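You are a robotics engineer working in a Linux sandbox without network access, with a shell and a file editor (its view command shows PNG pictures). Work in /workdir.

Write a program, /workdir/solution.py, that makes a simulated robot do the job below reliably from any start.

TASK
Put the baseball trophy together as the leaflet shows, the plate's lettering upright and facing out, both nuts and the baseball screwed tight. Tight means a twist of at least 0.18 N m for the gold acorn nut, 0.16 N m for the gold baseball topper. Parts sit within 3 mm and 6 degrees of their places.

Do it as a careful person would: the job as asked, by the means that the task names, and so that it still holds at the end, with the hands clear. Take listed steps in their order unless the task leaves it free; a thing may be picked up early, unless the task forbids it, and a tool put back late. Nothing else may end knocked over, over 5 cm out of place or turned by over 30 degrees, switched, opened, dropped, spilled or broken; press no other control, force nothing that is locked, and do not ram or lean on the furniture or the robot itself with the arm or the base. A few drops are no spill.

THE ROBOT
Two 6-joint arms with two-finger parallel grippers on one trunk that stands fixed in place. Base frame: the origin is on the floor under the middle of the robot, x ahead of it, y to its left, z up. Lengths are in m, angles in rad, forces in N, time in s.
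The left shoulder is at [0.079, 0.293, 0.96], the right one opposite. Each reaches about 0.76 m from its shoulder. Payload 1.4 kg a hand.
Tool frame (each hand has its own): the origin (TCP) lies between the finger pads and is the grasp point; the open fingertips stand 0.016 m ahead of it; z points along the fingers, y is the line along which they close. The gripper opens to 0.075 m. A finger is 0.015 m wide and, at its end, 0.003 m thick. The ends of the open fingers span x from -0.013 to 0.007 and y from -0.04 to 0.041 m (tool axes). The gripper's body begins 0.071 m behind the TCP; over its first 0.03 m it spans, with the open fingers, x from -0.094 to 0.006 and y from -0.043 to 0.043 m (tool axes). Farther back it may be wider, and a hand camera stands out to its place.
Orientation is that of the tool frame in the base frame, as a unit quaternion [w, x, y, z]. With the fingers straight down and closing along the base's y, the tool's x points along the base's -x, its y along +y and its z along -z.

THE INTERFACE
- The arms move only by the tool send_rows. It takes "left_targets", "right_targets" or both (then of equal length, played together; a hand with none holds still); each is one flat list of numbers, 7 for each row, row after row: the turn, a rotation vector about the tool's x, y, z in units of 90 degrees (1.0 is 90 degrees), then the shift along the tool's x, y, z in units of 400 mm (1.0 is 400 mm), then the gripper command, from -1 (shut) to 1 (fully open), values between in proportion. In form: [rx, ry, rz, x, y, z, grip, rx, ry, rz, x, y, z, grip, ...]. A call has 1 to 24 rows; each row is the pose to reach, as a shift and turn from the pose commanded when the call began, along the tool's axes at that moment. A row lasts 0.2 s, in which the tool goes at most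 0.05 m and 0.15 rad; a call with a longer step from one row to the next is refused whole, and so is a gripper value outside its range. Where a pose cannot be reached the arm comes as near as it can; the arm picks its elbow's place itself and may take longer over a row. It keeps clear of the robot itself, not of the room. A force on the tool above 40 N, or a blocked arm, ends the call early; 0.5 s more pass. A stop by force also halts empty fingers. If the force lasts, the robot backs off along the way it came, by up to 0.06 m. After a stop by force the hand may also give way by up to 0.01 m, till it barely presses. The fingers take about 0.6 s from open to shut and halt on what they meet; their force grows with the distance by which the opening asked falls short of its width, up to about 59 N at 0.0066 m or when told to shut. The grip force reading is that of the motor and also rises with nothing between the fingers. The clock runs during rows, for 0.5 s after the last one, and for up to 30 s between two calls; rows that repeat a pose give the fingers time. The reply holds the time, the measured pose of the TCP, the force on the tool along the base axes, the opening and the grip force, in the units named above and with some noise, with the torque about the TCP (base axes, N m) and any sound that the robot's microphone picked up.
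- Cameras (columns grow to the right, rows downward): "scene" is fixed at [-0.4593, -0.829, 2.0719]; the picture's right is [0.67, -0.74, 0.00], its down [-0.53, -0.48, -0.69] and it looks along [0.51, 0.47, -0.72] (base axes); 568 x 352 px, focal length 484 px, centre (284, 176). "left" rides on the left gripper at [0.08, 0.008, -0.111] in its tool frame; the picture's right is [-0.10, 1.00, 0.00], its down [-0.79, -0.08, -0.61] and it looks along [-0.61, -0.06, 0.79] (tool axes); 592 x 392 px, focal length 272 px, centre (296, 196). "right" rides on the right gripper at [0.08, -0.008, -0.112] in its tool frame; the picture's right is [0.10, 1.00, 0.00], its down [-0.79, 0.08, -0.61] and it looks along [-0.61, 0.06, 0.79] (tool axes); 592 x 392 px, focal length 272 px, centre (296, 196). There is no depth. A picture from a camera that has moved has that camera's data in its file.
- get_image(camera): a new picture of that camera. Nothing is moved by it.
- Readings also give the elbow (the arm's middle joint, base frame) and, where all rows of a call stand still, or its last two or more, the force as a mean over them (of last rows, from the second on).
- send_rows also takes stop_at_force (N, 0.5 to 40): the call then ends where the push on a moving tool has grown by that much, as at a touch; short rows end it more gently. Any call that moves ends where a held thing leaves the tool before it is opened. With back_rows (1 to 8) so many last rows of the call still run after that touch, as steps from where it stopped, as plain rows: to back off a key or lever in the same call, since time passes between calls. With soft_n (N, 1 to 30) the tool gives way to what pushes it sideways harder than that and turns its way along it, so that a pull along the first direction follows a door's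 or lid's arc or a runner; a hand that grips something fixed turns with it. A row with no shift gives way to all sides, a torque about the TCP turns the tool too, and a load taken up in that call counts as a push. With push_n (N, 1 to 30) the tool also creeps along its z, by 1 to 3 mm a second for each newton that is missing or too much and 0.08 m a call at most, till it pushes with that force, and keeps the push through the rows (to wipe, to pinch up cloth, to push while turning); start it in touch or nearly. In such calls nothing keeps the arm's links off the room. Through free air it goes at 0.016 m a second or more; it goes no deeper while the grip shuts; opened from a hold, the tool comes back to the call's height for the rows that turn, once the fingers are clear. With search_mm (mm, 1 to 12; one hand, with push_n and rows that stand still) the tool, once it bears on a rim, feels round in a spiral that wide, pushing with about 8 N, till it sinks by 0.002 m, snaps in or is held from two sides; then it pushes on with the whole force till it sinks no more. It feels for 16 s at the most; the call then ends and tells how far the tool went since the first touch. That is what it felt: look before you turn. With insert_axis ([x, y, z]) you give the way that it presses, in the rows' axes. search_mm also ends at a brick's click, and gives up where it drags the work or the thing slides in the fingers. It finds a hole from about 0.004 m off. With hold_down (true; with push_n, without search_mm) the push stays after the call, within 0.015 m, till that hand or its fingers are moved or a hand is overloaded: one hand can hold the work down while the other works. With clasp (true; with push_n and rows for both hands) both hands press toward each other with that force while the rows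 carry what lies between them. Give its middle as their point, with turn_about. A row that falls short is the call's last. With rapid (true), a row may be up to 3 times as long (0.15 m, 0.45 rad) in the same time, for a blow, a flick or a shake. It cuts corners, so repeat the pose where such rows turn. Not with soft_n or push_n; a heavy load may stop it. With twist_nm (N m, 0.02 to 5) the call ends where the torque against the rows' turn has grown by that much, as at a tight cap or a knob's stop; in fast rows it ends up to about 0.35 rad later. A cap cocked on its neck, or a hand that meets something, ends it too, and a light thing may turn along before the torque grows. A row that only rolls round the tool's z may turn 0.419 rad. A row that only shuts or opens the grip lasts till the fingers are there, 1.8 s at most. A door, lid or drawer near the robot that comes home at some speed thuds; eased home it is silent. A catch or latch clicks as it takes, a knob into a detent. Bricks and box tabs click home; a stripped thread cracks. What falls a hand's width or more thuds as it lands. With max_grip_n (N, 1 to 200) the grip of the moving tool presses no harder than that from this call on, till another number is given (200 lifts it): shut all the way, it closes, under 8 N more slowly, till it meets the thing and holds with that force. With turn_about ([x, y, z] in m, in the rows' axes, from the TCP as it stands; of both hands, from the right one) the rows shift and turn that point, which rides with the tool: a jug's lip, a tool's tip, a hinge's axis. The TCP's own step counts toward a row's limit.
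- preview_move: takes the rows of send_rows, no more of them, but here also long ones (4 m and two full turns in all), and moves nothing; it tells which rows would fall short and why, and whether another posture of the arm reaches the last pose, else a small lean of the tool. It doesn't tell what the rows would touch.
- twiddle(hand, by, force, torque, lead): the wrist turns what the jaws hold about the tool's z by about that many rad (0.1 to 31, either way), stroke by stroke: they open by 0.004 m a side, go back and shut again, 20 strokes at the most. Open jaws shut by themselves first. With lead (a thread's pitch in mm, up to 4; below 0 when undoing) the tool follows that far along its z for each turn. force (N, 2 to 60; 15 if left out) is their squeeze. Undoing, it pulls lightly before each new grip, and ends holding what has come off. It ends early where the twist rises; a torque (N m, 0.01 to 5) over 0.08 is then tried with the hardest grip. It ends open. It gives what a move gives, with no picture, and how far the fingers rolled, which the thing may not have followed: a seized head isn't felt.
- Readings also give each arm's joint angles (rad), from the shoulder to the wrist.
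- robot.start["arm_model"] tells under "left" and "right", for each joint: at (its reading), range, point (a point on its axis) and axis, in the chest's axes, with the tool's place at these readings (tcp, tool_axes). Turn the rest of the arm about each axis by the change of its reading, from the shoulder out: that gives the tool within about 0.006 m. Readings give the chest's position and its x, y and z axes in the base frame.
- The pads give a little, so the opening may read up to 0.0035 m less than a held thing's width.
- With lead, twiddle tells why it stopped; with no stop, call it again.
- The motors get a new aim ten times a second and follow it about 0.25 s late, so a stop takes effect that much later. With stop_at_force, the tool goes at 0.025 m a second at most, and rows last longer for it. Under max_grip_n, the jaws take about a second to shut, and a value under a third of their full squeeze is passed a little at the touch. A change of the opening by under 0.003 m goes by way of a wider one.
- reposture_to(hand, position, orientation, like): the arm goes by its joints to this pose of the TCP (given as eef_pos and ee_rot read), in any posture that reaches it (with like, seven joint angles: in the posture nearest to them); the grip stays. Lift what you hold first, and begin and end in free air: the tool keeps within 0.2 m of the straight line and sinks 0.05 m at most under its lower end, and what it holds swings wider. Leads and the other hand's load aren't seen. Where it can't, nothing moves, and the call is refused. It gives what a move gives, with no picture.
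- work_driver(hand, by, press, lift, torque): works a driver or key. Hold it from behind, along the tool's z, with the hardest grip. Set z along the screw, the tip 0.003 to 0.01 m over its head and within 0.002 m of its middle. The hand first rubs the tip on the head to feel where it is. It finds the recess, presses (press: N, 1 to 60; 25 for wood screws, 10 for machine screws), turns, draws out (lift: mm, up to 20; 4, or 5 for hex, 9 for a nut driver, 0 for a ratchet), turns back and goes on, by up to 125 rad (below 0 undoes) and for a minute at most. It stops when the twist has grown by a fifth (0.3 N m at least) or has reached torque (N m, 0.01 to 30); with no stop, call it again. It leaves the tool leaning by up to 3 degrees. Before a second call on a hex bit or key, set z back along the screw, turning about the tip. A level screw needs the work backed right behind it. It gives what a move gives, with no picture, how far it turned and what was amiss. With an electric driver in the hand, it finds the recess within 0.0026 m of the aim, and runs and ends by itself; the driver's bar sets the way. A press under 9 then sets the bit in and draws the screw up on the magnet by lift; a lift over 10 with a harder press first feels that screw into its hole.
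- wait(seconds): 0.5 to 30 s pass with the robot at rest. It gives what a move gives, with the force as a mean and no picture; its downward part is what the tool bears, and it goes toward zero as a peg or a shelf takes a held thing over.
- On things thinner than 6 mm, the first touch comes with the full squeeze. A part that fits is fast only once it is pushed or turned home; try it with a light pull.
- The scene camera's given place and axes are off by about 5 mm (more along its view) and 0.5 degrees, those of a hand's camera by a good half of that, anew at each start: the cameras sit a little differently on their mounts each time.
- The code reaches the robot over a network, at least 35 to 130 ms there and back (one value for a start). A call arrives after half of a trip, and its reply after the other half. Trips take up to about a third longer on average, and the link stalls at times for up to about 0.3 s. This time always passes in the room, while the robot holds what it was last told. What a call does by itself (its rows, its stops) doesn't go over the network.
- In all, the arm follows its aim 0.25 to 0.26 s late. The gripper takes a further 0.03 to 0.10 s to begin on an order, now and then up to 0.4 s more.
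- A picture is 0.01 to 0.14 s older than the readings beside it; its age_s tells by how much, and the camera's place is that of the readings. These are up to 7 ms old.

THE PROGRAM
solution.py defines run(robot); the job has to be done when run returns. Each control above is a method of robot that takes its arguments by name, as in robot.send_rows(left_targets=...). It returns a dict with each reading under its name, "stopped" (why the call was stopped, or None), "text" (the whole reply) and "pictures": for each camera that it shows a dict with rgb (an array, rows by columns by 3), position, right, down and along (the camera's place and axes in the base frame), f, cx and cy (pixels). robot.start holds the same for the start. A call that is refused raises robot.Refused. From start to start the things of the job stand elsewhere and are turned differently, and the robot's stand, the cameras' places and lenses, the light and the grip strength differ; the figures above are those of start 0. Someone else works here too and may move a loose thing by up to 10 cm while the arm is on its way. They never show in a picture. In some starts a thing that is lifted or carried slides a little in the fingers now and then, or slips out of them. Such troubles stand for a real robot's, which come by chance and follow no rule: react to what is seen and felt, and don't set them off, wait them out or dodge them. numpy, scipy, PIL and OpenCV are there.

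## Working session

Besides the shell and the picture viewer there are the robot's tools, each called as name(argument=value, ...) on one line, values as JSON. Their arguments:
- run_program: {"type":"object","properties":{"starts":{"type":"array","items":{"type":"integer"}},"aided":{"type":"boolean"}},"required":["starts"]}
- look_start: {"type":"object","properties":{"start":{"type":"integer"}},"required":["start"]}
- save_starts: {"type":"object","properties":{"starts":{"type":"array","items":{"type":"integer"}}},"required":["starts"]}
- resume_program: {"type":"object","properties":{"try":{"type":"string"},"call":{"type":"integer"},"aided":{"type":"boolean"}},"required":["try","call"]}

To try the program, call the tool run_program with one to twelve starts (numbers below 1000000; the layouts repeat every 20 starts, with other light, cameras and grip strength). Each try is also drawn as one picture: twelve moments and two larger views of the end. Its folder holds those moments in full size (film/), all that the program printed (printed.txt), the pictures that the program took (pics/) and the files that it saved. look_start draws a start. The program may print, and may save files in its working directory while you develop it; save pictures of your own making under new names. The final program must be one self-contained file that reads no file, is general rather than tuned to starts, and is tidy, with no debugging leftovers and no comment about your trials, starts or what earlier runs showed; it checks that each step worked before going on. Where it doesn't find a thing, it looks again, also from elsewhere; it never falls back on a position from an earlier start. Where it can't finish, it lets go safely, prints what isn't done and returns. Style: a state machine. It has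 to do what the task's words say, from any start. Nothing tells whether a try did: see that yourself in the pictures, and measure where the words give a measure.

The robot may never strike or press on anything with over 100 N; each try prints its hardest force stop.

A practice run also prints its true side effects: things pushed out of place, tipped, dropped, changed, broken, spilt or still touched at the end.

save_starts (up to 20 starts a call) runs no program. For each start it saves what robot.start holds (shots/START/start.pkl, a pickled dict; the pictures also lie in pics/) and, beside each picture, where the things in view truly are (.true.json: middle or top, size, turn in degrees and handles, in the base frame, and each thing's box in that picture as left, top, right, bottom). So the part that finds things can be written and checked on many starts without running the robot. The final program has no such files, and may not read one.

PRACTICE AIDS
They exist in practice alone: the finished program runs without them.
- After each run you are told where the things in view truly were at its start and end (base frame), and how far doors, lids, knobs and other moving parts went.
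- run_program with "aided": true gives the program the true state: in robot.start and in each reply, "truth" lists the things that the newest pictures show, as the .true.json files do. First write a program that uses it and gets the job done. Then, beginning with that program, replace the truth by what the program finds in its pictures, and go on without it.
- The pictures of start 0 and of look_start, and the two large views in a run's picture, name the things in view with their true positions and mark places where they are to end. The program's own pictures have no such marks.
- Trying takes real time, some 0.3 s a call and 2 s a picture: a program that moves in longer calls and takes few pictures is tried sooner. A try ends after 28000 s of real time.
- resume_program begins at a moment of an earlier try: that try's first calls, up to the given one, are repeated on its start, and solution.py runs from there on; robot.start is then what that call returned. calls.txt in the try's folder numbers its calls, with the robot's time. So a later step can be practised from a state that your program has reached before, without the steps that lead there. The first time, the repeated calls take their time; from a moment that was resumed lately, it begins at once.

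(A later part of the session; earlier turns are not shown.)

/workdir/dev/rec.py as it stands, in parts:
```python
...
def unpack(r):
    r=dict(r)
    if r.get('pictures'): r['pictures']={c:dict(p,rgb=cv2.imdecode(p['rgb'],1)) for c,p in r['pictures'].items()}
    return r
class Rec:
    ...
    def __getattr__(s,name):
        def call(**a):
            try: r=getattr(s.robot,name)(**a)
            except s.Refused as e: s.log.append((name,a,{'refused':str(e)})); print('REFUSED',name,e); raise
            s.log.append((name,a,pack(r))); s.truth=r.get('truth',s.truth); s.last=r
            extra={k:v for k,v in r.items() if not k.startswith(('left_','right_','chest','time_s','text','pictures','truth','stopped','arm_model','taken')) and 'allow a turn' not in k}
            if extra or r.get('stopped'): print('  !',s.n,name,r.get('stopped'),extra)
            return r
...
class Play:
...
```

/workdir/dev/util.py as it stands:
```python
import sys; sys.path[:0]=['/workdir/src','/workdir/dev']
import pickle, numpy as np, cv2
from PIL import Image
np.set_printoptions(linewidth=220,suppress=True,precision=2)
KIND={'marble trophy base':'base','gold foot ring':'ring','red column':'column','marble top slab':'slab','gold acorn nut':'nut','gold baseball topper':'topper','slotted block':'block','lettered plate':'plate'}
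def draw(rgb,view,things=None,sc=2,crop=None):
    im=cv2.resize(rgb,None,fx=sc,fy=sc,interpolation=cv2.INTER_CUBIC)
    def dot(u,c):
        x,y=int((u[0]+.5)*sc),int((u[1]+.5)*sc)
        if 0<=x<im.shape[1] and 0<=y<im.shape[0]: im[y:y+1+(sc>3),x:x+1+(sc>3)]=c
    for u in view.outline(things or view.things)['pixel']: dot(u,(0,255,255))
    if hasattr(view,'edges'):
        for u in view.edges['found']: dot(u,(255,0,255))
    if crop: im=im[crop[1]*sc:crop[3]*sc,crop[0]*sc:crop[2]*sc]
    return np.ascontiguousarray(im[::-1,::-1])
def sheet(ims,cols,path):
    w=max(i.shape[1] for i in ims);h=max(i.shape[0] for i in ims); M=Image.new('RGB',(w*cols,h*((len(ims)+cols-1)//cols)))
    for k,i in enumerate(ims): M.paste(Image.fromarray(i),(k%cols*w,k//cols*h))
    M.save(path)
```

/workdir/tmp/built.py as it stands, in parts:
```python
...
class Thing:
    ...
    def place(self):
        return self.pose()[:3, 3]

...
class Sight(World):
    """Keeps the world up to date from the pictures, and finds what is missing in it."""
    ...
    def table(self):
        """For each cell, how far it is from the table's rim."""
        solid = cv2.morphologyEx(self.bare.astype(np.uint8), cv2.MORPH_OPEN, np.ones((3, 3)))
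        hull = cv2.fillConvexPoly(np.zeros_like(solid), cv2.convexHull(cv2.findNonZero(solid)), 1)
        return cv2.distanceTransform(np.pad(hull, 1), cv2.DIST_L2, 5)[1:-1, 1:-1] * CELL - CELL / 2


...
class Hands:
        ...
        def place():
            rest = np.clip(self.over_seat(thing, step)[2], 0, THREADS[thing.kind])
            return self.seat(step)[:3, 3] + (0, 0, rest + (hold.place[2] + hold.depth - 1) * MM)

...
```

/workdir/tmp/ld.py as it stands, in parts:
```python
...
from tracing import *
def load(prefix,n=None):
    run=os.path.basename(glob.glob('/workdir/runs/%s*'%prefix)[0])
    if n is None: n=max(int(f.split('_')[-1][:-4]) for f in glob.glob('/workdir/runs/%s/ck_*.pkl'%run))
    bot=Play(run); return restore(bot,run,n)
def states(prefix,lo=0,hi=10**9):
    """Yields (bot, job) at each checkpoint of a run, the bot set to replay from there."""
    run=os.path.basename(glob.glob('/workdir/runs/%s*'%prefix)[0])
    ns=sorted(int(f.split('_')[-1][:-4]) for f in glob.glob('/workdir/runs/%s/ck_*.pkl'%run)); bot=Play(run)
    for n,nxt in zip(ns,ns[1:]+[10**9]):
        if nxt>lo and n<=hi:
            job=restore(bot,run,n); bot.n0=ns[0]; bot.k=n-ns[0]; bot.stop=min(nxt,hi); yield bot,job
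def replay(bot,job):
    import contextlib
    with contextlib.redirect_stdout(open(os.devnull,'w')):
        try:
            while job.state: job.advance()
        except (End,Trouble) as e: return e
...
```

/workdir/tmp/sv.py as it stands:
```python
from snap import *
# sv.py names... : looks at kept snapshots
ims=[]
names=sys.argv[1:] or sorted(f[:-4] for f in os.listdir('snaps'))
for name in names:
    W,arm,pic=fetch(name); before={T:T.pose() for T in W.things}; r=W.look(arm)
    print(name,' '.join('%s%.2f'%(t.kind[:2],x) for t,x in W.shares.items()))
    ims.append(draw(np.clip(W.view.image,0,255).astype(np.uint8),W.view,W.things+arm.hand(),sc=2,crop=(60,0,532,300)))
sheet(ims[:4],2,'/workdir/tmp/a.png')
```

```bash
cd /workdir; sed -i "s#run=os.path.basename(glob.glob('/workdir/runs/%s\*'%prefix)\[0\])#run=full(prefix)#g" tmp/ld.py; sed -i "s#^def load(prefix#def full(prefix): return os.path.basename(min(glob.glob('/workdir/runs/%s*'%prefix),key=len))\ndef load(prefix#" tmp/ld.py; sed -i "s/'text','pictures'/'text','stops so','pictures'/" dev/rec.py
show(){ awk -v a=$2 -v b=$3 '{n=($1=="=="?$2:($1=="!"?$2:$1)); if(n+0>0) c=n+0; if(c>=a&&c<=b) print}' runs/030_start$1/trace.txt | cut -c1-150; }; echo 13; show 13 118 152;  echo 21; show 21 40 75
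```

```text
13
118 follow r err [-2.3  0.6 -0.9] [ 0.3  0.3 -0.1] trim [0 0 0 0 0 0] F [0. 0. 2.]
119 look r ba0.77 bl0.56 ri0.83 nu1.00 to0.98 nu0.97 sl1.00 | held [ 0.1 -0.  16.8] [  0.2   0.3 -78.2]
122 settle r err [ 0.9 -1.5 -0.4] [ 0.2  0.2 -0.3] trim [ 0 -1  0  1  2 -1] F [-0. -1.  0.]
123 look r ba0.82 bl0.65 ri0.83 nu0.97 ri1.00 to0.96 nu0.97 sl1.00 | held [ 0.   0.  16.8] [ -0.1   0.3 -78.3]
124 settle r err [ 0.4 -0.2  0.1] [-0.2  0.1  0. ] trim [ 0 -1  0  1  2 -1] F [2. 1. 2.]
125 look r ba0.79 bl0.65 ri0.83 nu0.97 to0.98 nu0.97 sl1.00 | held [ 0.   0.  16.8] [ -0.4  -0.1 -78. ]
   over ring [ -0.2  -0.7 133.2] lean 0.4
126 follow r err [-0.3  0.6  0.3] [-0.2 -0.   0.1] trim [ 0 -1  0  1  2 -1] F [ 1. -0.  1.]
127 look r ba0.78 bl0.72 ri0.81 nu0.95 to1.00 nu0.94 sl1.00 | held [-0.  -0.  16.9] [ -0.2  -0.2 -78. ]
   over ring [ -0.2   0.1 119.3] lean 0.3
   over ring [ -0.2   0.1 119.3] lean 0.3
128 follow r err [-0.2  1.3 -0.6] [-0.3 -0.1  0.1] trim [ 0 -1  0  1  2 -1] F [-0. -1.  2.]
== 128 release
129 grip gap 66.4 0.1
130 follow r err [-0.1 -0.4 -1.8] [-0.4 -0.   0.1] trim [0 0 0 0 0 0] F [ 0. -1. -2.]
== 130 confirm
131 look r ba0.83 bl0.72 ri1.00 to1.00 nu0.89 sl0.97 
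   over ring [ 1.  -0.   0.1] lean 0.2
== 131 choose
== 131 fetch ring left [0.55 0.13] tilt 15 ferry [0.34 0.04]
133 follow r err [-2.8 -1.1  0.8] [-0.4  0.6 -0.3] trim [0 0 0 0 0 0] F [ 2. -2.  1.]
134 follow l err [-2.  -4.2 -1.7] [ 0.   0.1 -0.4] trim [0 0 0 0 0 0] F [-6.  3.  0.]
135 look l bl0.97 nu0.85 ri0.97 nu0.92 
136 follow l err [-1.  -3.3 -1. ] [-0.   0.  -0.2] trim [0 0 0 0 0 0] F [ 2. -0.  1.]
137 look l bl1.00 nu0.82 ri0.90 nu0.92 
140 settle l err [-1.4 -0.3 -3.1] [0.3 0.6 0. ] trim [-3 -3  2  0 -1 -1] F [ 2. -0.  1.]
141 follow l err [-0.9 -1.1  1.8] [ 0.2  0.2 -0. ] trim [-3 -3  2  0 -1 -1] F [0. 0. 1.]
142 grip gap 40.4 49.3
143 follow l err [-2.  -0.2 -3.1] [0.1 0.5 0.1] trim [-3 -3  2  0 -1 -1] F [-1.  2. -3.]
144 look l bl1.00 nu0.86 ri0.93 nu0.94 | held [ 2.5 -0.  16.7] [-0.   0.8 -0.1]
== 144 ferry
145 follow l err [-1.5  1.1 -1.3] [0.1 0.2 0.1] trim [0 0 0 0 0 0] F [1. 0. 1.]
146 look l ba0.71 bl0.81 pl0.46 nu0.93 ri0.83 co0.96 co0.93 | held [ 2.5 -0.1 16.9] [-0.1  0.2 -0.1]
147 follow l err [-4.   3.8 -3.7] [0.7 0.7 0.1] trim [0 0 0 0 0 0] F [-1.  2.  1.]
148 follow l err [-1.7  0.4  1.7] [ 0.2 -0.   0. ] trim [ 0 -3 -5 -2 -1 -1] F [-1.  2.  5.]
  ! 149 send_rows None {'heard': 'thud'}
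149 grip gap 66.3 0.0
150 follow l err [-1.5 -0.6 -1.1] [-0.   0.1  0.2] trim [0 0 0 0 0 0] F [-1.  1. -2.]
151 look l ba0.77 bl0.87 ri0.00 co0.97 co0.94 
Trouble: the ring is not where it should be
== 151 recover
152 grip gap 75.2 0.0
== 152 search
21
40 look r sl0.68 ri0.91 
== 40 choose
== 40 relocate
== 40 fetch base right [ 0.61 -0.06] tilt 42 haul [ 0.42 -0.18]
42 follow r err [-1.   0.2  1.1] [-0.3  0.1 -0.1] trim [0 0 0 0 0 0] F [-7. -3.  1.]
43 look r ba0.46 bl1.00 to0.75 co0.81 
44 follow r err [-2.9  1.7 -0.8] [-0.3  0.3  0.1] trim [0 0 0 0 0 0] F [-1. -0.  1.]
45 look r ba0.00 bl0.88 to0.95 co0.86 
Trouble: the base is not where it should be
== 45 recover
46 grip gap 51.8 0.1
47 follow r err [-2.   1.9 -1.2] [-0.1 -0.4  0.4] trim [0 0 0 0 0 0] F [-3. -1. -3.]
== 47 search
48 look r ba0.46 bl0.89 to0.91 nu0.91 co0.82 
== 48 choose
== 48 relocate
== 48 fetch base right [ 0.61 -0.06] tilt 30 haul [ 0.42 -0.18]
49 follow r err [-3.9 -0.  -6.3] [-0.4  1.1  0.2] trim [0 0 0 0 0 0] F [ 4.  1. -0.]
50 look r ba0.53 bl0.94 to0.96 co0.75 
51 follow r err [-2.5  0.6  0.2] [-0.2 -0.   0.3] trim [0 0 0 0 0 0] F [-5. -2.  0.]
52 look r ba0.45 bl0.89 to0.90 co0.80 
55 settle r err [1.2 0.7 5.3] [ 0.3 -0.7  0.4] trim [ -1   4 -16   9   1   1] F [ 2. -0.  1.]
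56 follow r err [-2.4 -0.6  0. ] [-0.3  0.3  0.3] trim [ -1   4 -16   9   1   1] F [-5. -4.  2.]
57 grip gap 20.1 52.1
Trouble: the fingers missed the base
== 57 recover
58 grip gap 40.4 0.0
59 follow r err [-2.   0.8 -1.2] [-0.1 -0.1  0.2] trim [0 0 0 0 0 0] F [-1. -1. -2.]
== 59 search
60 look r ba0.49 bl0.94 to0.96 co0.80 
== 60 choose
== 60 relocate
== 60 fetch base right [ 0.61 -0.06] tilt 46 haul [ 0.42 -0.18]
61 follow r err [-2.4 -1.5 -2.2] [-0.4  0.6 -0.3] trim [0 0 0 0 0 0] F [ 6.  2. -1.]
62 look r ba0.00 bl0.91 to0.79 ri0.96 co0.85 
Trouble: the base is not where it should be
== 62 recover
63 grip gap 52.4 0.1
64 follow r err [ 0.  -1.7 -3.3] [-0.3  0.3 -0.3] trim [0 0 0 0 0 0] F [-2. -0. -2.]
== 64 search
65 look r ba0.58 bl0.90 to0.85 nu0.91 ri0.96 co0.84 
== 65 choose
== 65 relocate
== 65 fetch base right [ 0.61 -0.06] tilt 18 haul [ 0.42 -0.18]
66 follow r err [-1.2  0.1 -0.6] [-0.2  0.1  0. ] trim [0 0 0 0 0 0] F [-10.  -6.   0.]
67 look r ba0.67 bl1.00 to1.00 co1.00 
68 follow r err [-2.8 -0.1 -3.8] [-0.4  0.4  0.2] trim [0 0 0 0 0 0] F [3. 1. 0.]
69 look r ba0.61 co0.83 
70 settle r err [-0.5 -0.  -1.4] [0.  0.2 0.1] trim [0 0 0 0 0 0] F [2. 0. 0.]
71 follow r err [-0.3  0.5  1.3] [0.2 0.  0.1] trim [0 0 0 0 0 0] F [ 0. -1.  1.]
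  ! 72 send_rows stopped in row 1 (right hand): the force on the tool passed its limit at 40 N (the readings are from after the stop); the commanded p
  ! 73 reposture_to None {'stops so far': '1, the hardest at 40 N'}
Trouble: the right arm was held up
== 73 recover
  ! 74 send_rows None {'stops so far': '1, the hardest at 40 N'}
74 grip gap 36.0 0.0
  ! 75 send_rows None {'stops so far': '1, the hardest at 40 N'}
75 follow r err [0.9 0.1 1.9] [ 0.2 -0.1 -0. ] trim [0 0 0 0 0 0] F [-3. -1. -2.]
== 75 search
```

```bash
cd /workdir/tmp; cat > chart.py <<'E'
from ld import *
ims=[]
for spec in sys.argv[1:]:
    run,n=spec.split(':'); job=load(run,int(n) if n else None); W=job.world
    im=np.zeros(W.bare.shape+(3,),np.uint8); im[W.table()>0]=(0,0,120); im[W.bare]+=np.array((0,160,0),np.uint8)
    for T in W.things:
        c=np.rint((T.place()[:2]-GRID[0,0,:2])/CELL).astype(int); im[c[0],c[1]]=(255,60,60)
    im[(np.rint((np.array([0.3,0.5])-0.1)/CELL)).astype(int),::4]=255
    ims.append(cv2.resize(im[::-1,::-1],None,fx=3,fy=3,interpolation=cv2.INTER_NEAREST))
sheet(ims,3,'/workdir/tmp/a.png')
E
python chart.py 030_start13:131 030_start7: 030_start8: 030_start9: 030_start11: 030_start12: 030_start15: 030_start18: 030_start19: 030_start21: 030_start22: 030_start23:; cat > pics.py <<'E'
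from ld import *
# pics.py RUN calls [cols]: the raw pictures of these calls, turned upright
bot=Play(full(sys.argv[1])); first=min(int(f.split('_')[-1][:-4]) for f in glob.glob('/workdir/runs/%s/ck_*.pkl'%full(sys.argv[1]))); ims=[]
for c in sys.argv[2].split(','):
    r=unpack(bot.log[int(c)-first][2]); ims.append(np.ascontiguousarray(list(r['pictures'].values())[0]['rgb'][::-1,::-1]))
sheet(ims,int(sys.argv[3]) if sys.argv[3:] else 3,'/workdir/tmp/b.png')
E
grep -E '^[0-9]+ look' ../runs/030_start13/trace.txt | head -10 | cut -d' ' -f1 | tr '\n' ','; python pics.py 030_start13 146,151,3,5,7,9
```

```text
3,5,7,9,11,14,16,18,20,22,
```

View /workdir/tmp/a.png

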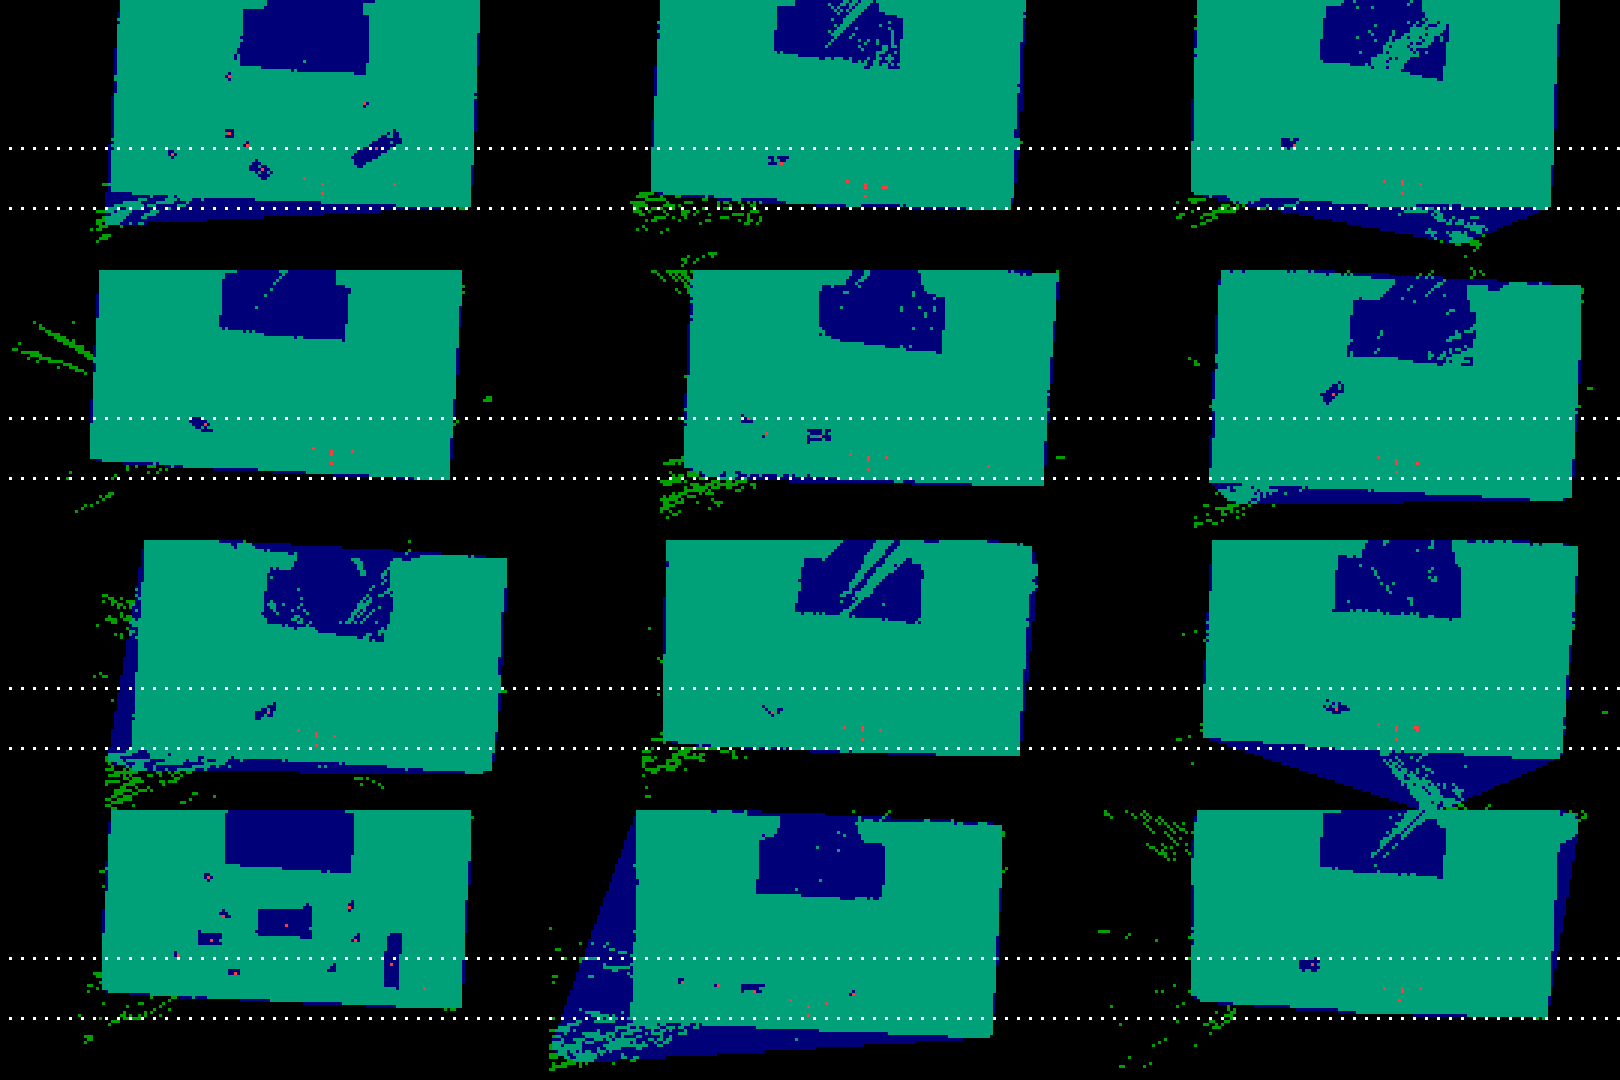

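View /workdir/tmp/b.png

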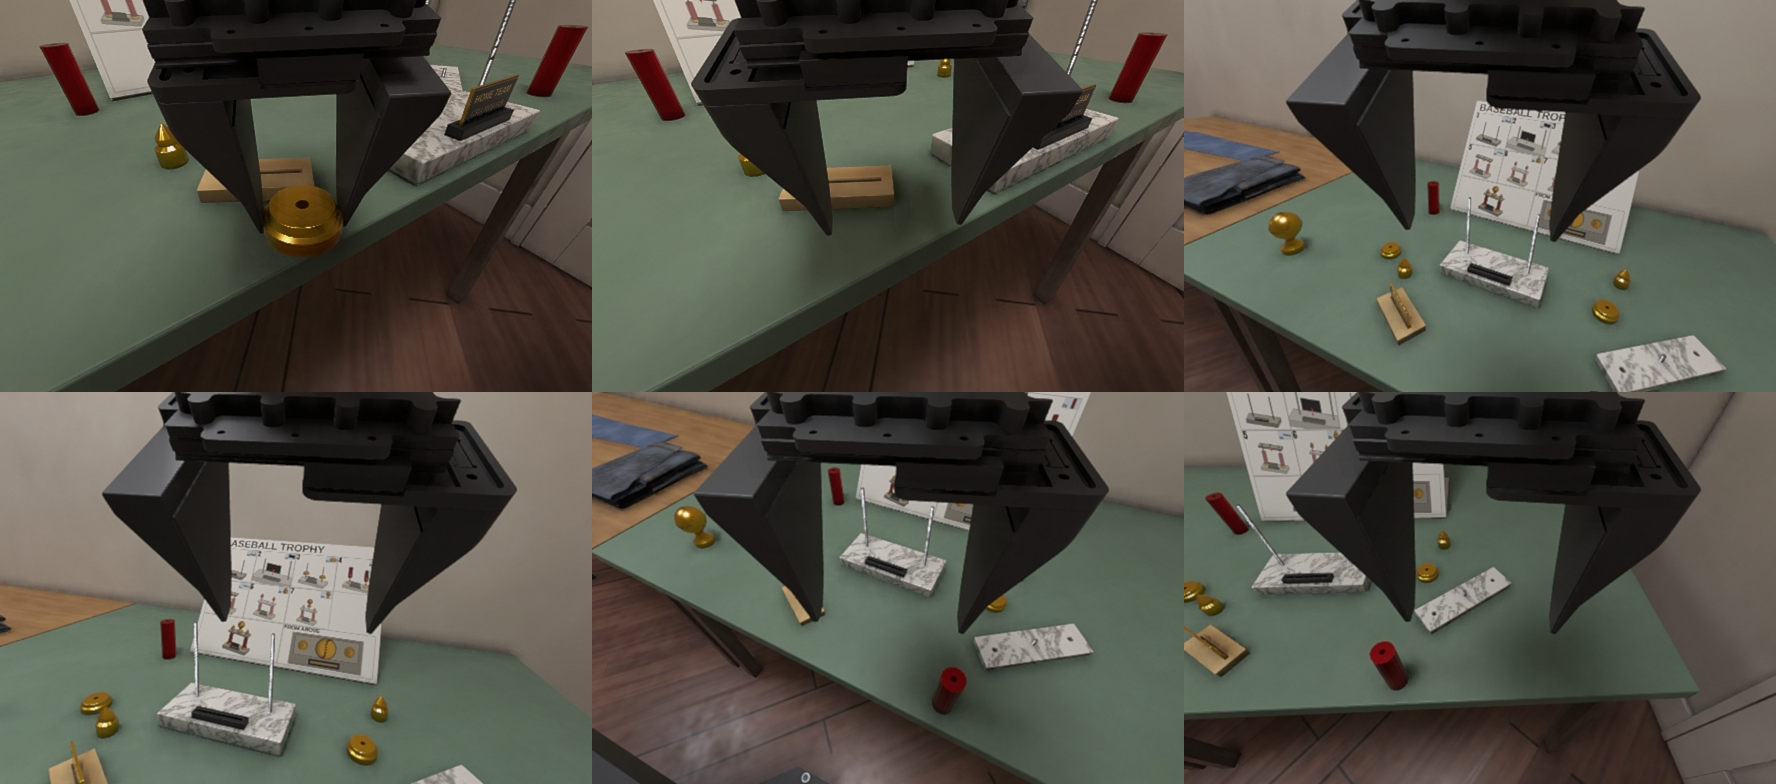

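```bash
cd /workdir/tmp; cat > t24.py <<'E'
from ld import *
f=Sight.chart; ims=[]
def g(W):
    old=W.bare.copy(); f(W); new=(W.bare&~old&(GRID[...,0]<0.29)).sum()
    if new>25: print(bot.n,new); ims.append(np.ascontiguousarray(np.hstack([np.clip(W.view.image,0,255).astype(np.uint8),np.dstack([(W.view.maps[TABLE]*255).astype(np.uint8)]*3)])[::-1,::-1]))
Sight.chart=g
for bot,job in states('030_start13',0,60): replay(bot,job)
sheet(ims[:2],1,'a.png')
E
python t24.py; python snap.py 030_start21 43,45,52,62 & python snap.py 030_start11 295,297; wait;  python sv.py 030_start21_43 030_start21_45 030_start21_52 030_start21_62 ; cp a.png c.png; python t24.py; cd ..;  show(){ awk -v a=$2 -v b=$3 '{n=($1=="=="?$2:($1=="!"?$2:$1)); if(n+0>0) c=n+0; if(c>=a&&c<=b) print}' runs/030_start$1/trace.txt | cut -c1-150; }; declare -f show > tmp/show.sh; show 11 293 302; show 22 283 297;  show 7 536 545
```

```text
030_start21_43 ba0.46 bl1.00 to0.75 co0.81
030_start21_45 ba0.00 bl0.88 to0.95 co0.86
030_start21_52 ba0.45 bl0.89 to0.90 co0.80
030_start21_62 ba0.00 bl0.91 to0.79 ri0.96 co0.85
293 look r ba0.70 bl0.97 nu0.97 to0.94 ri0.96 ri0.95 sl1.00 
   over slab [-0.3 -0.4 -0.9] lean 0.6
== 293 choose
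== 293 fetch nut right [ 0.34 -0.6 ] tilt 0 mount [ 0.38 -0.14]
295 follow r err [-3.1 -1.  -0.9] [ 0.   0.5 -0.1] trim [0 0 0 0 0 0] F [-0.  0.  2.]
296 look r  
Trouble: the nut is not where it should be
== 296 recover
297 grip gap 69.9 0.1
== 297 search
298 look r  
== 298 choose
== 298 fetch nut right [ 0.34 -0.6 ] tilt 0 mount [ 0.38 -0.14]
299 follow r err [-1.   1.8 -2.1] [ 0.5  0.1 -0.1] trim [0 0 0 0 0 0] F [ 1. -1. -1.]
300 look r  
Trouble: the nut is not where it should be
== 300 recover
301 grip gap 70.1 0.1
== 301 search
302 look r  
== 302 choose
== 302 fetch nut right [ 0.34 -0.6 ] tilt 0 mount [ 0.38 -0.14]
283 look r ba0.47 ri0.95 sl0.70 co0.98 nu0.98 
== 283 choose
== 283 fetch slab left [ 0.34 -0.26] tilt 40 ferry [0.34 0.52]
284 follow r err [-0.2  0.1 -1. ] [-0.3  0.5 -0.5] trim [0 0 0 0 0 0] F [-0.  1. -2.]
286 follow l err [-8.3 -3.8  1.2] [ 0.1  0.1 -0.2] trim [0 0 0 0 0 0] F [ 0. -2.  2.]
287 look l sl0.84 nu0.73 
288 follow l err [-7.8 -3.2  1. ] [-0.  -0.2 -0.1] trim [0 0 0 0 0 0] F [ 0. -1.  0.]
289 look l sl0.65 nu0.81 
292 settle l err [0.9 0.2 3.2] [-0.1 -0.1 -0.2] trim [  2   7 -18  13  -1   3] F [-0. -0.  3.]
293 follow l err [-2.9  0.9  1.1] [0.3 0.2 0.2] trim [  2   7 -18  13  -1   3] F [-2.  5.  2.]
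294 grip gap 5.0 53.7
295 follow l err [-1.6 -3.  -1.8] [ 0.1 -0.3  0.6] trim [  2   7 -18  13  -1   3] F [ 1. -2. -1.]
296 look l sl0.00 nu0.81 | held [12.9 -0.  26.8] [ -0.4   0.2 150.3]
Trouble: the slab is not where it should be
== 296 recover
   over slab [ -12.9 -263.8  -93.2] lean 0.4
297 grip gap 30.3 0.0
== 297 search
536 look l ba0.51 bl0.98 to0.87 nu1.00 
== 536 choose
== 536 fetch nut right [0.35 0.04] tilt 0 mount [ 0.38 -0.26]
538 follow l err [-3.5  2.9  0.3] [0.1 0.4 0.4] trim [0 0 0 0 0 0] F [2. 3. 1.]
540 follow r err [ 0.3  1.2 -0.8] [0.2 0.2 0.3] trim [0 0 0 0 0 0] F [-3. -4.  1.]
541 look r bl0.98 to0.67 nu0.00 
Trouble: the nut is not where it should be
== 541 recover
542 grip gap 69.5 0.0
== 542 search
543 look r bl1.00 to0.68 
544 follow r err [-2.3 -0.7  0.4] [ 0.2 -0.   0. ] trim [0 0 0 0 0 0] F [2. 3. 2.]
545 look r ba0.86 bl0.74 co0.73 ri0.85 to0.89 nu0.89 sl0.95 nu0.90 
== 545 choose
== 545 fetch nut right [0.4 0.1] tilt 0 mount [ 0.38 -0.26]
```

View /workdir/tmp/a.png

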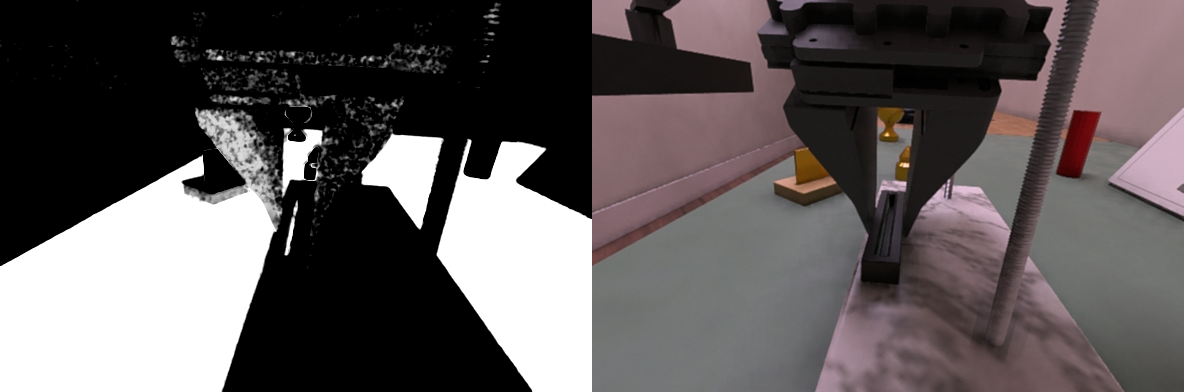

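View /workdir/tmp/c.png

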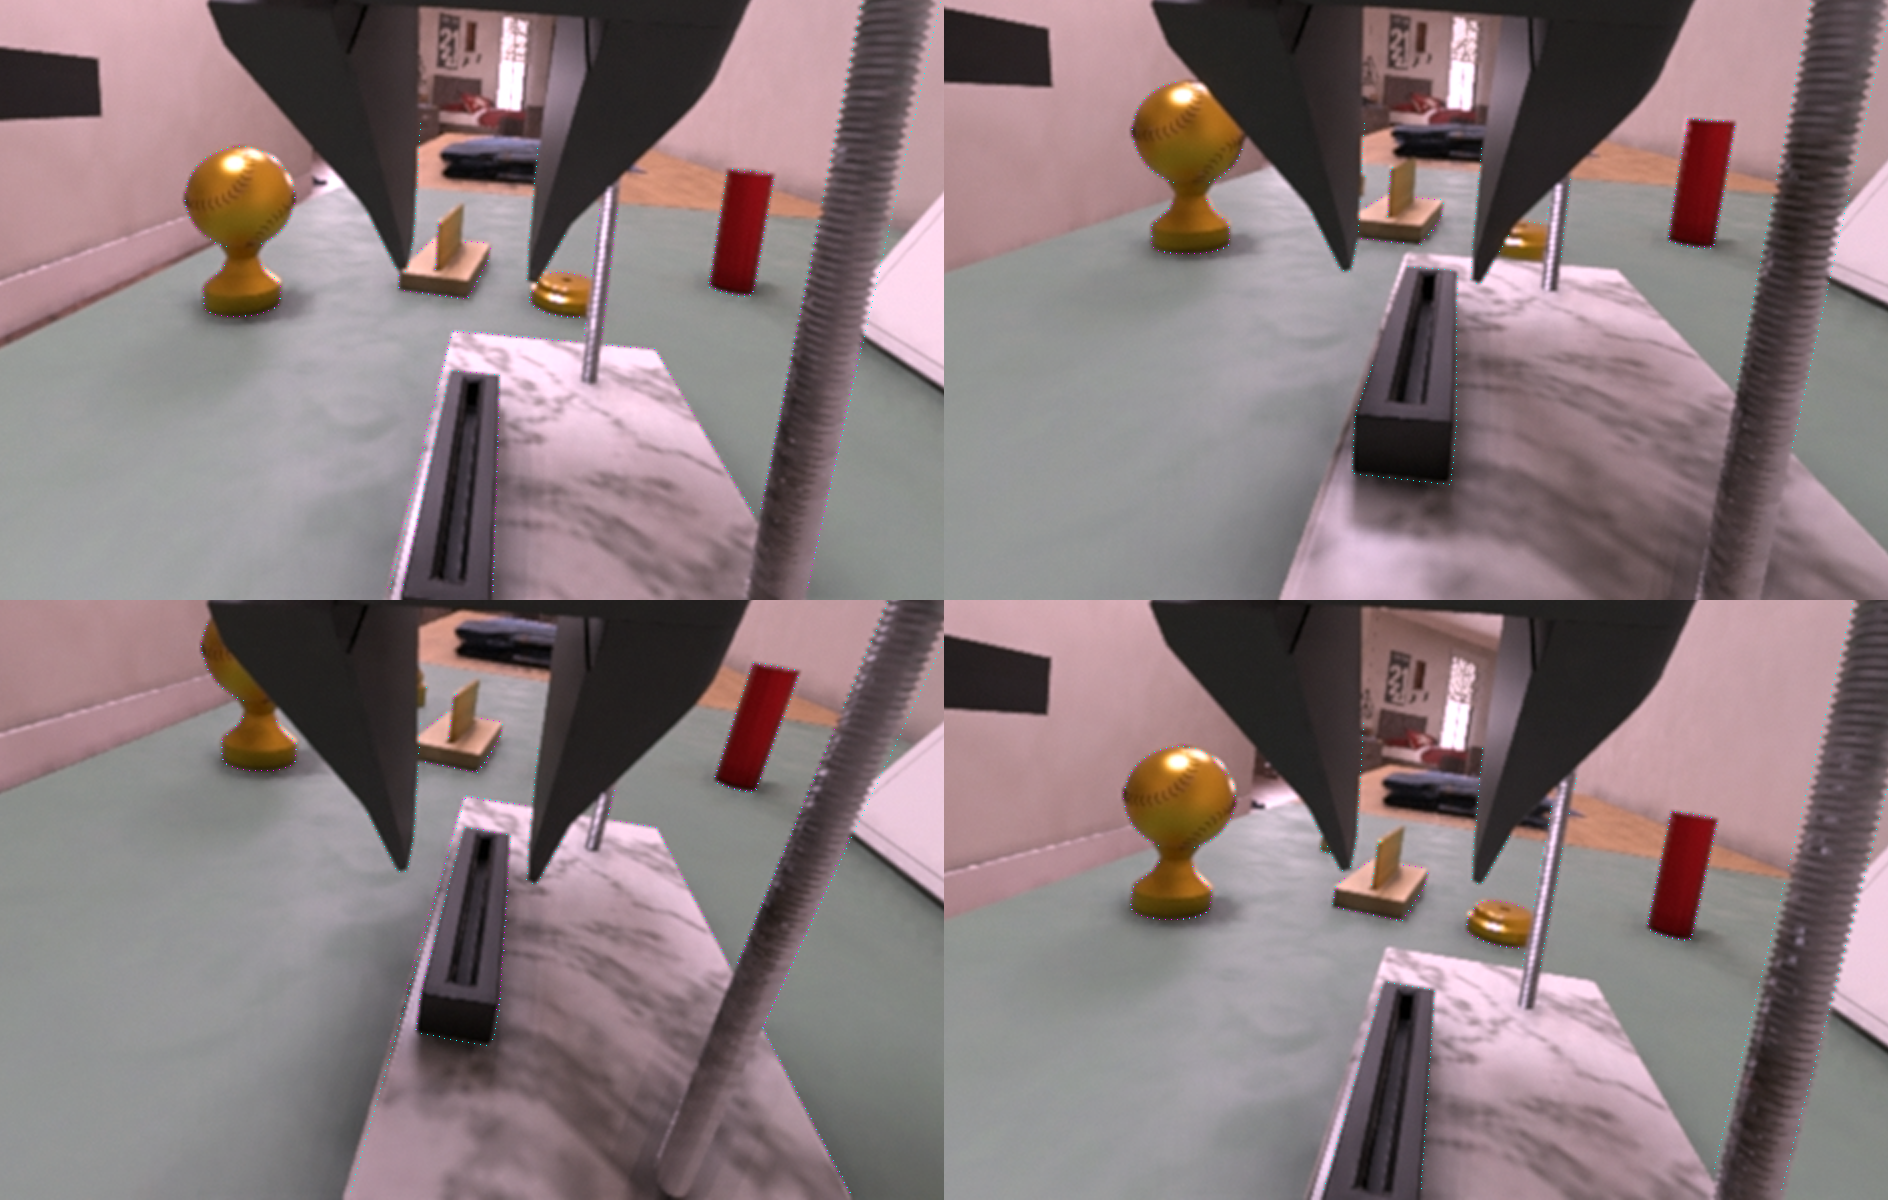

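```bash
cd /workdir; ls; wc -l src/*.py dev/*.py; cat tmp/full.sh; cat tmp/res.sh; cat tmp/show.sh
```

```text
__pycache__
bak
dev
pics
runs
shots
solution.py
src
start0
tmp
   169 src/a_geometry.py
   110 src/b_shapes.py
   242 src/c_view.py
   182 src/d_world.py
   118 src/e_arm.py
    85 src/f_plan.py
   161 src/g_sight.py
   228 src/h_grasp.py
   240 src/i_skills.py
   248 src/j_job.py
   119 dev/ba0.py
    32 dev/harness.py
    43 dev/kin.py
    42 dev/lib0.py
    44 dev/rec.py
    32 dev/shapefit.py
    25 dev/shapes0.py
    43 dev/tracing.py
    19 dev/util.py
   113 dev/vis0.py
  2295 total
#!/bin/bash
cat > /workdir/solution.py <<F
import sys; sys.path.insert(0,'/workdir/dev')
from tracing import *
def body(bot):
    drive(bot,Job(bot))
run=wrap_run(body)
F
#!/bin/bash
# res.sh RUNPREFIX CALL [until-expression]
r=$(basename $(ls -d /workdir/runs/$1* | head -1))
cat > /workdir/solution.py <<F
import sys; sys.path.insert(0,'/workdir/dev')
from tracing import *
def body(bot):
    drive(bot,restore(bot,'$r',$2),until=lambda job:${3:-False})
run=wrap_run(body)
F
echo $r; ls /workdir/runs/$r/ck_* | sed 's/.*ck_//;s/.pkl//' | sort -n | tr '\n' ' '
show () 
{ 
    awk -v a=$2 -v b=$3 '{n=($1=="=="?$2:($1=="!"?$2:$1)); if(n+0>0) c=n+0; if(c>=a&&c<=b) print}' runs/030_start$1/trace.txt | cut -c1-150
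}
```

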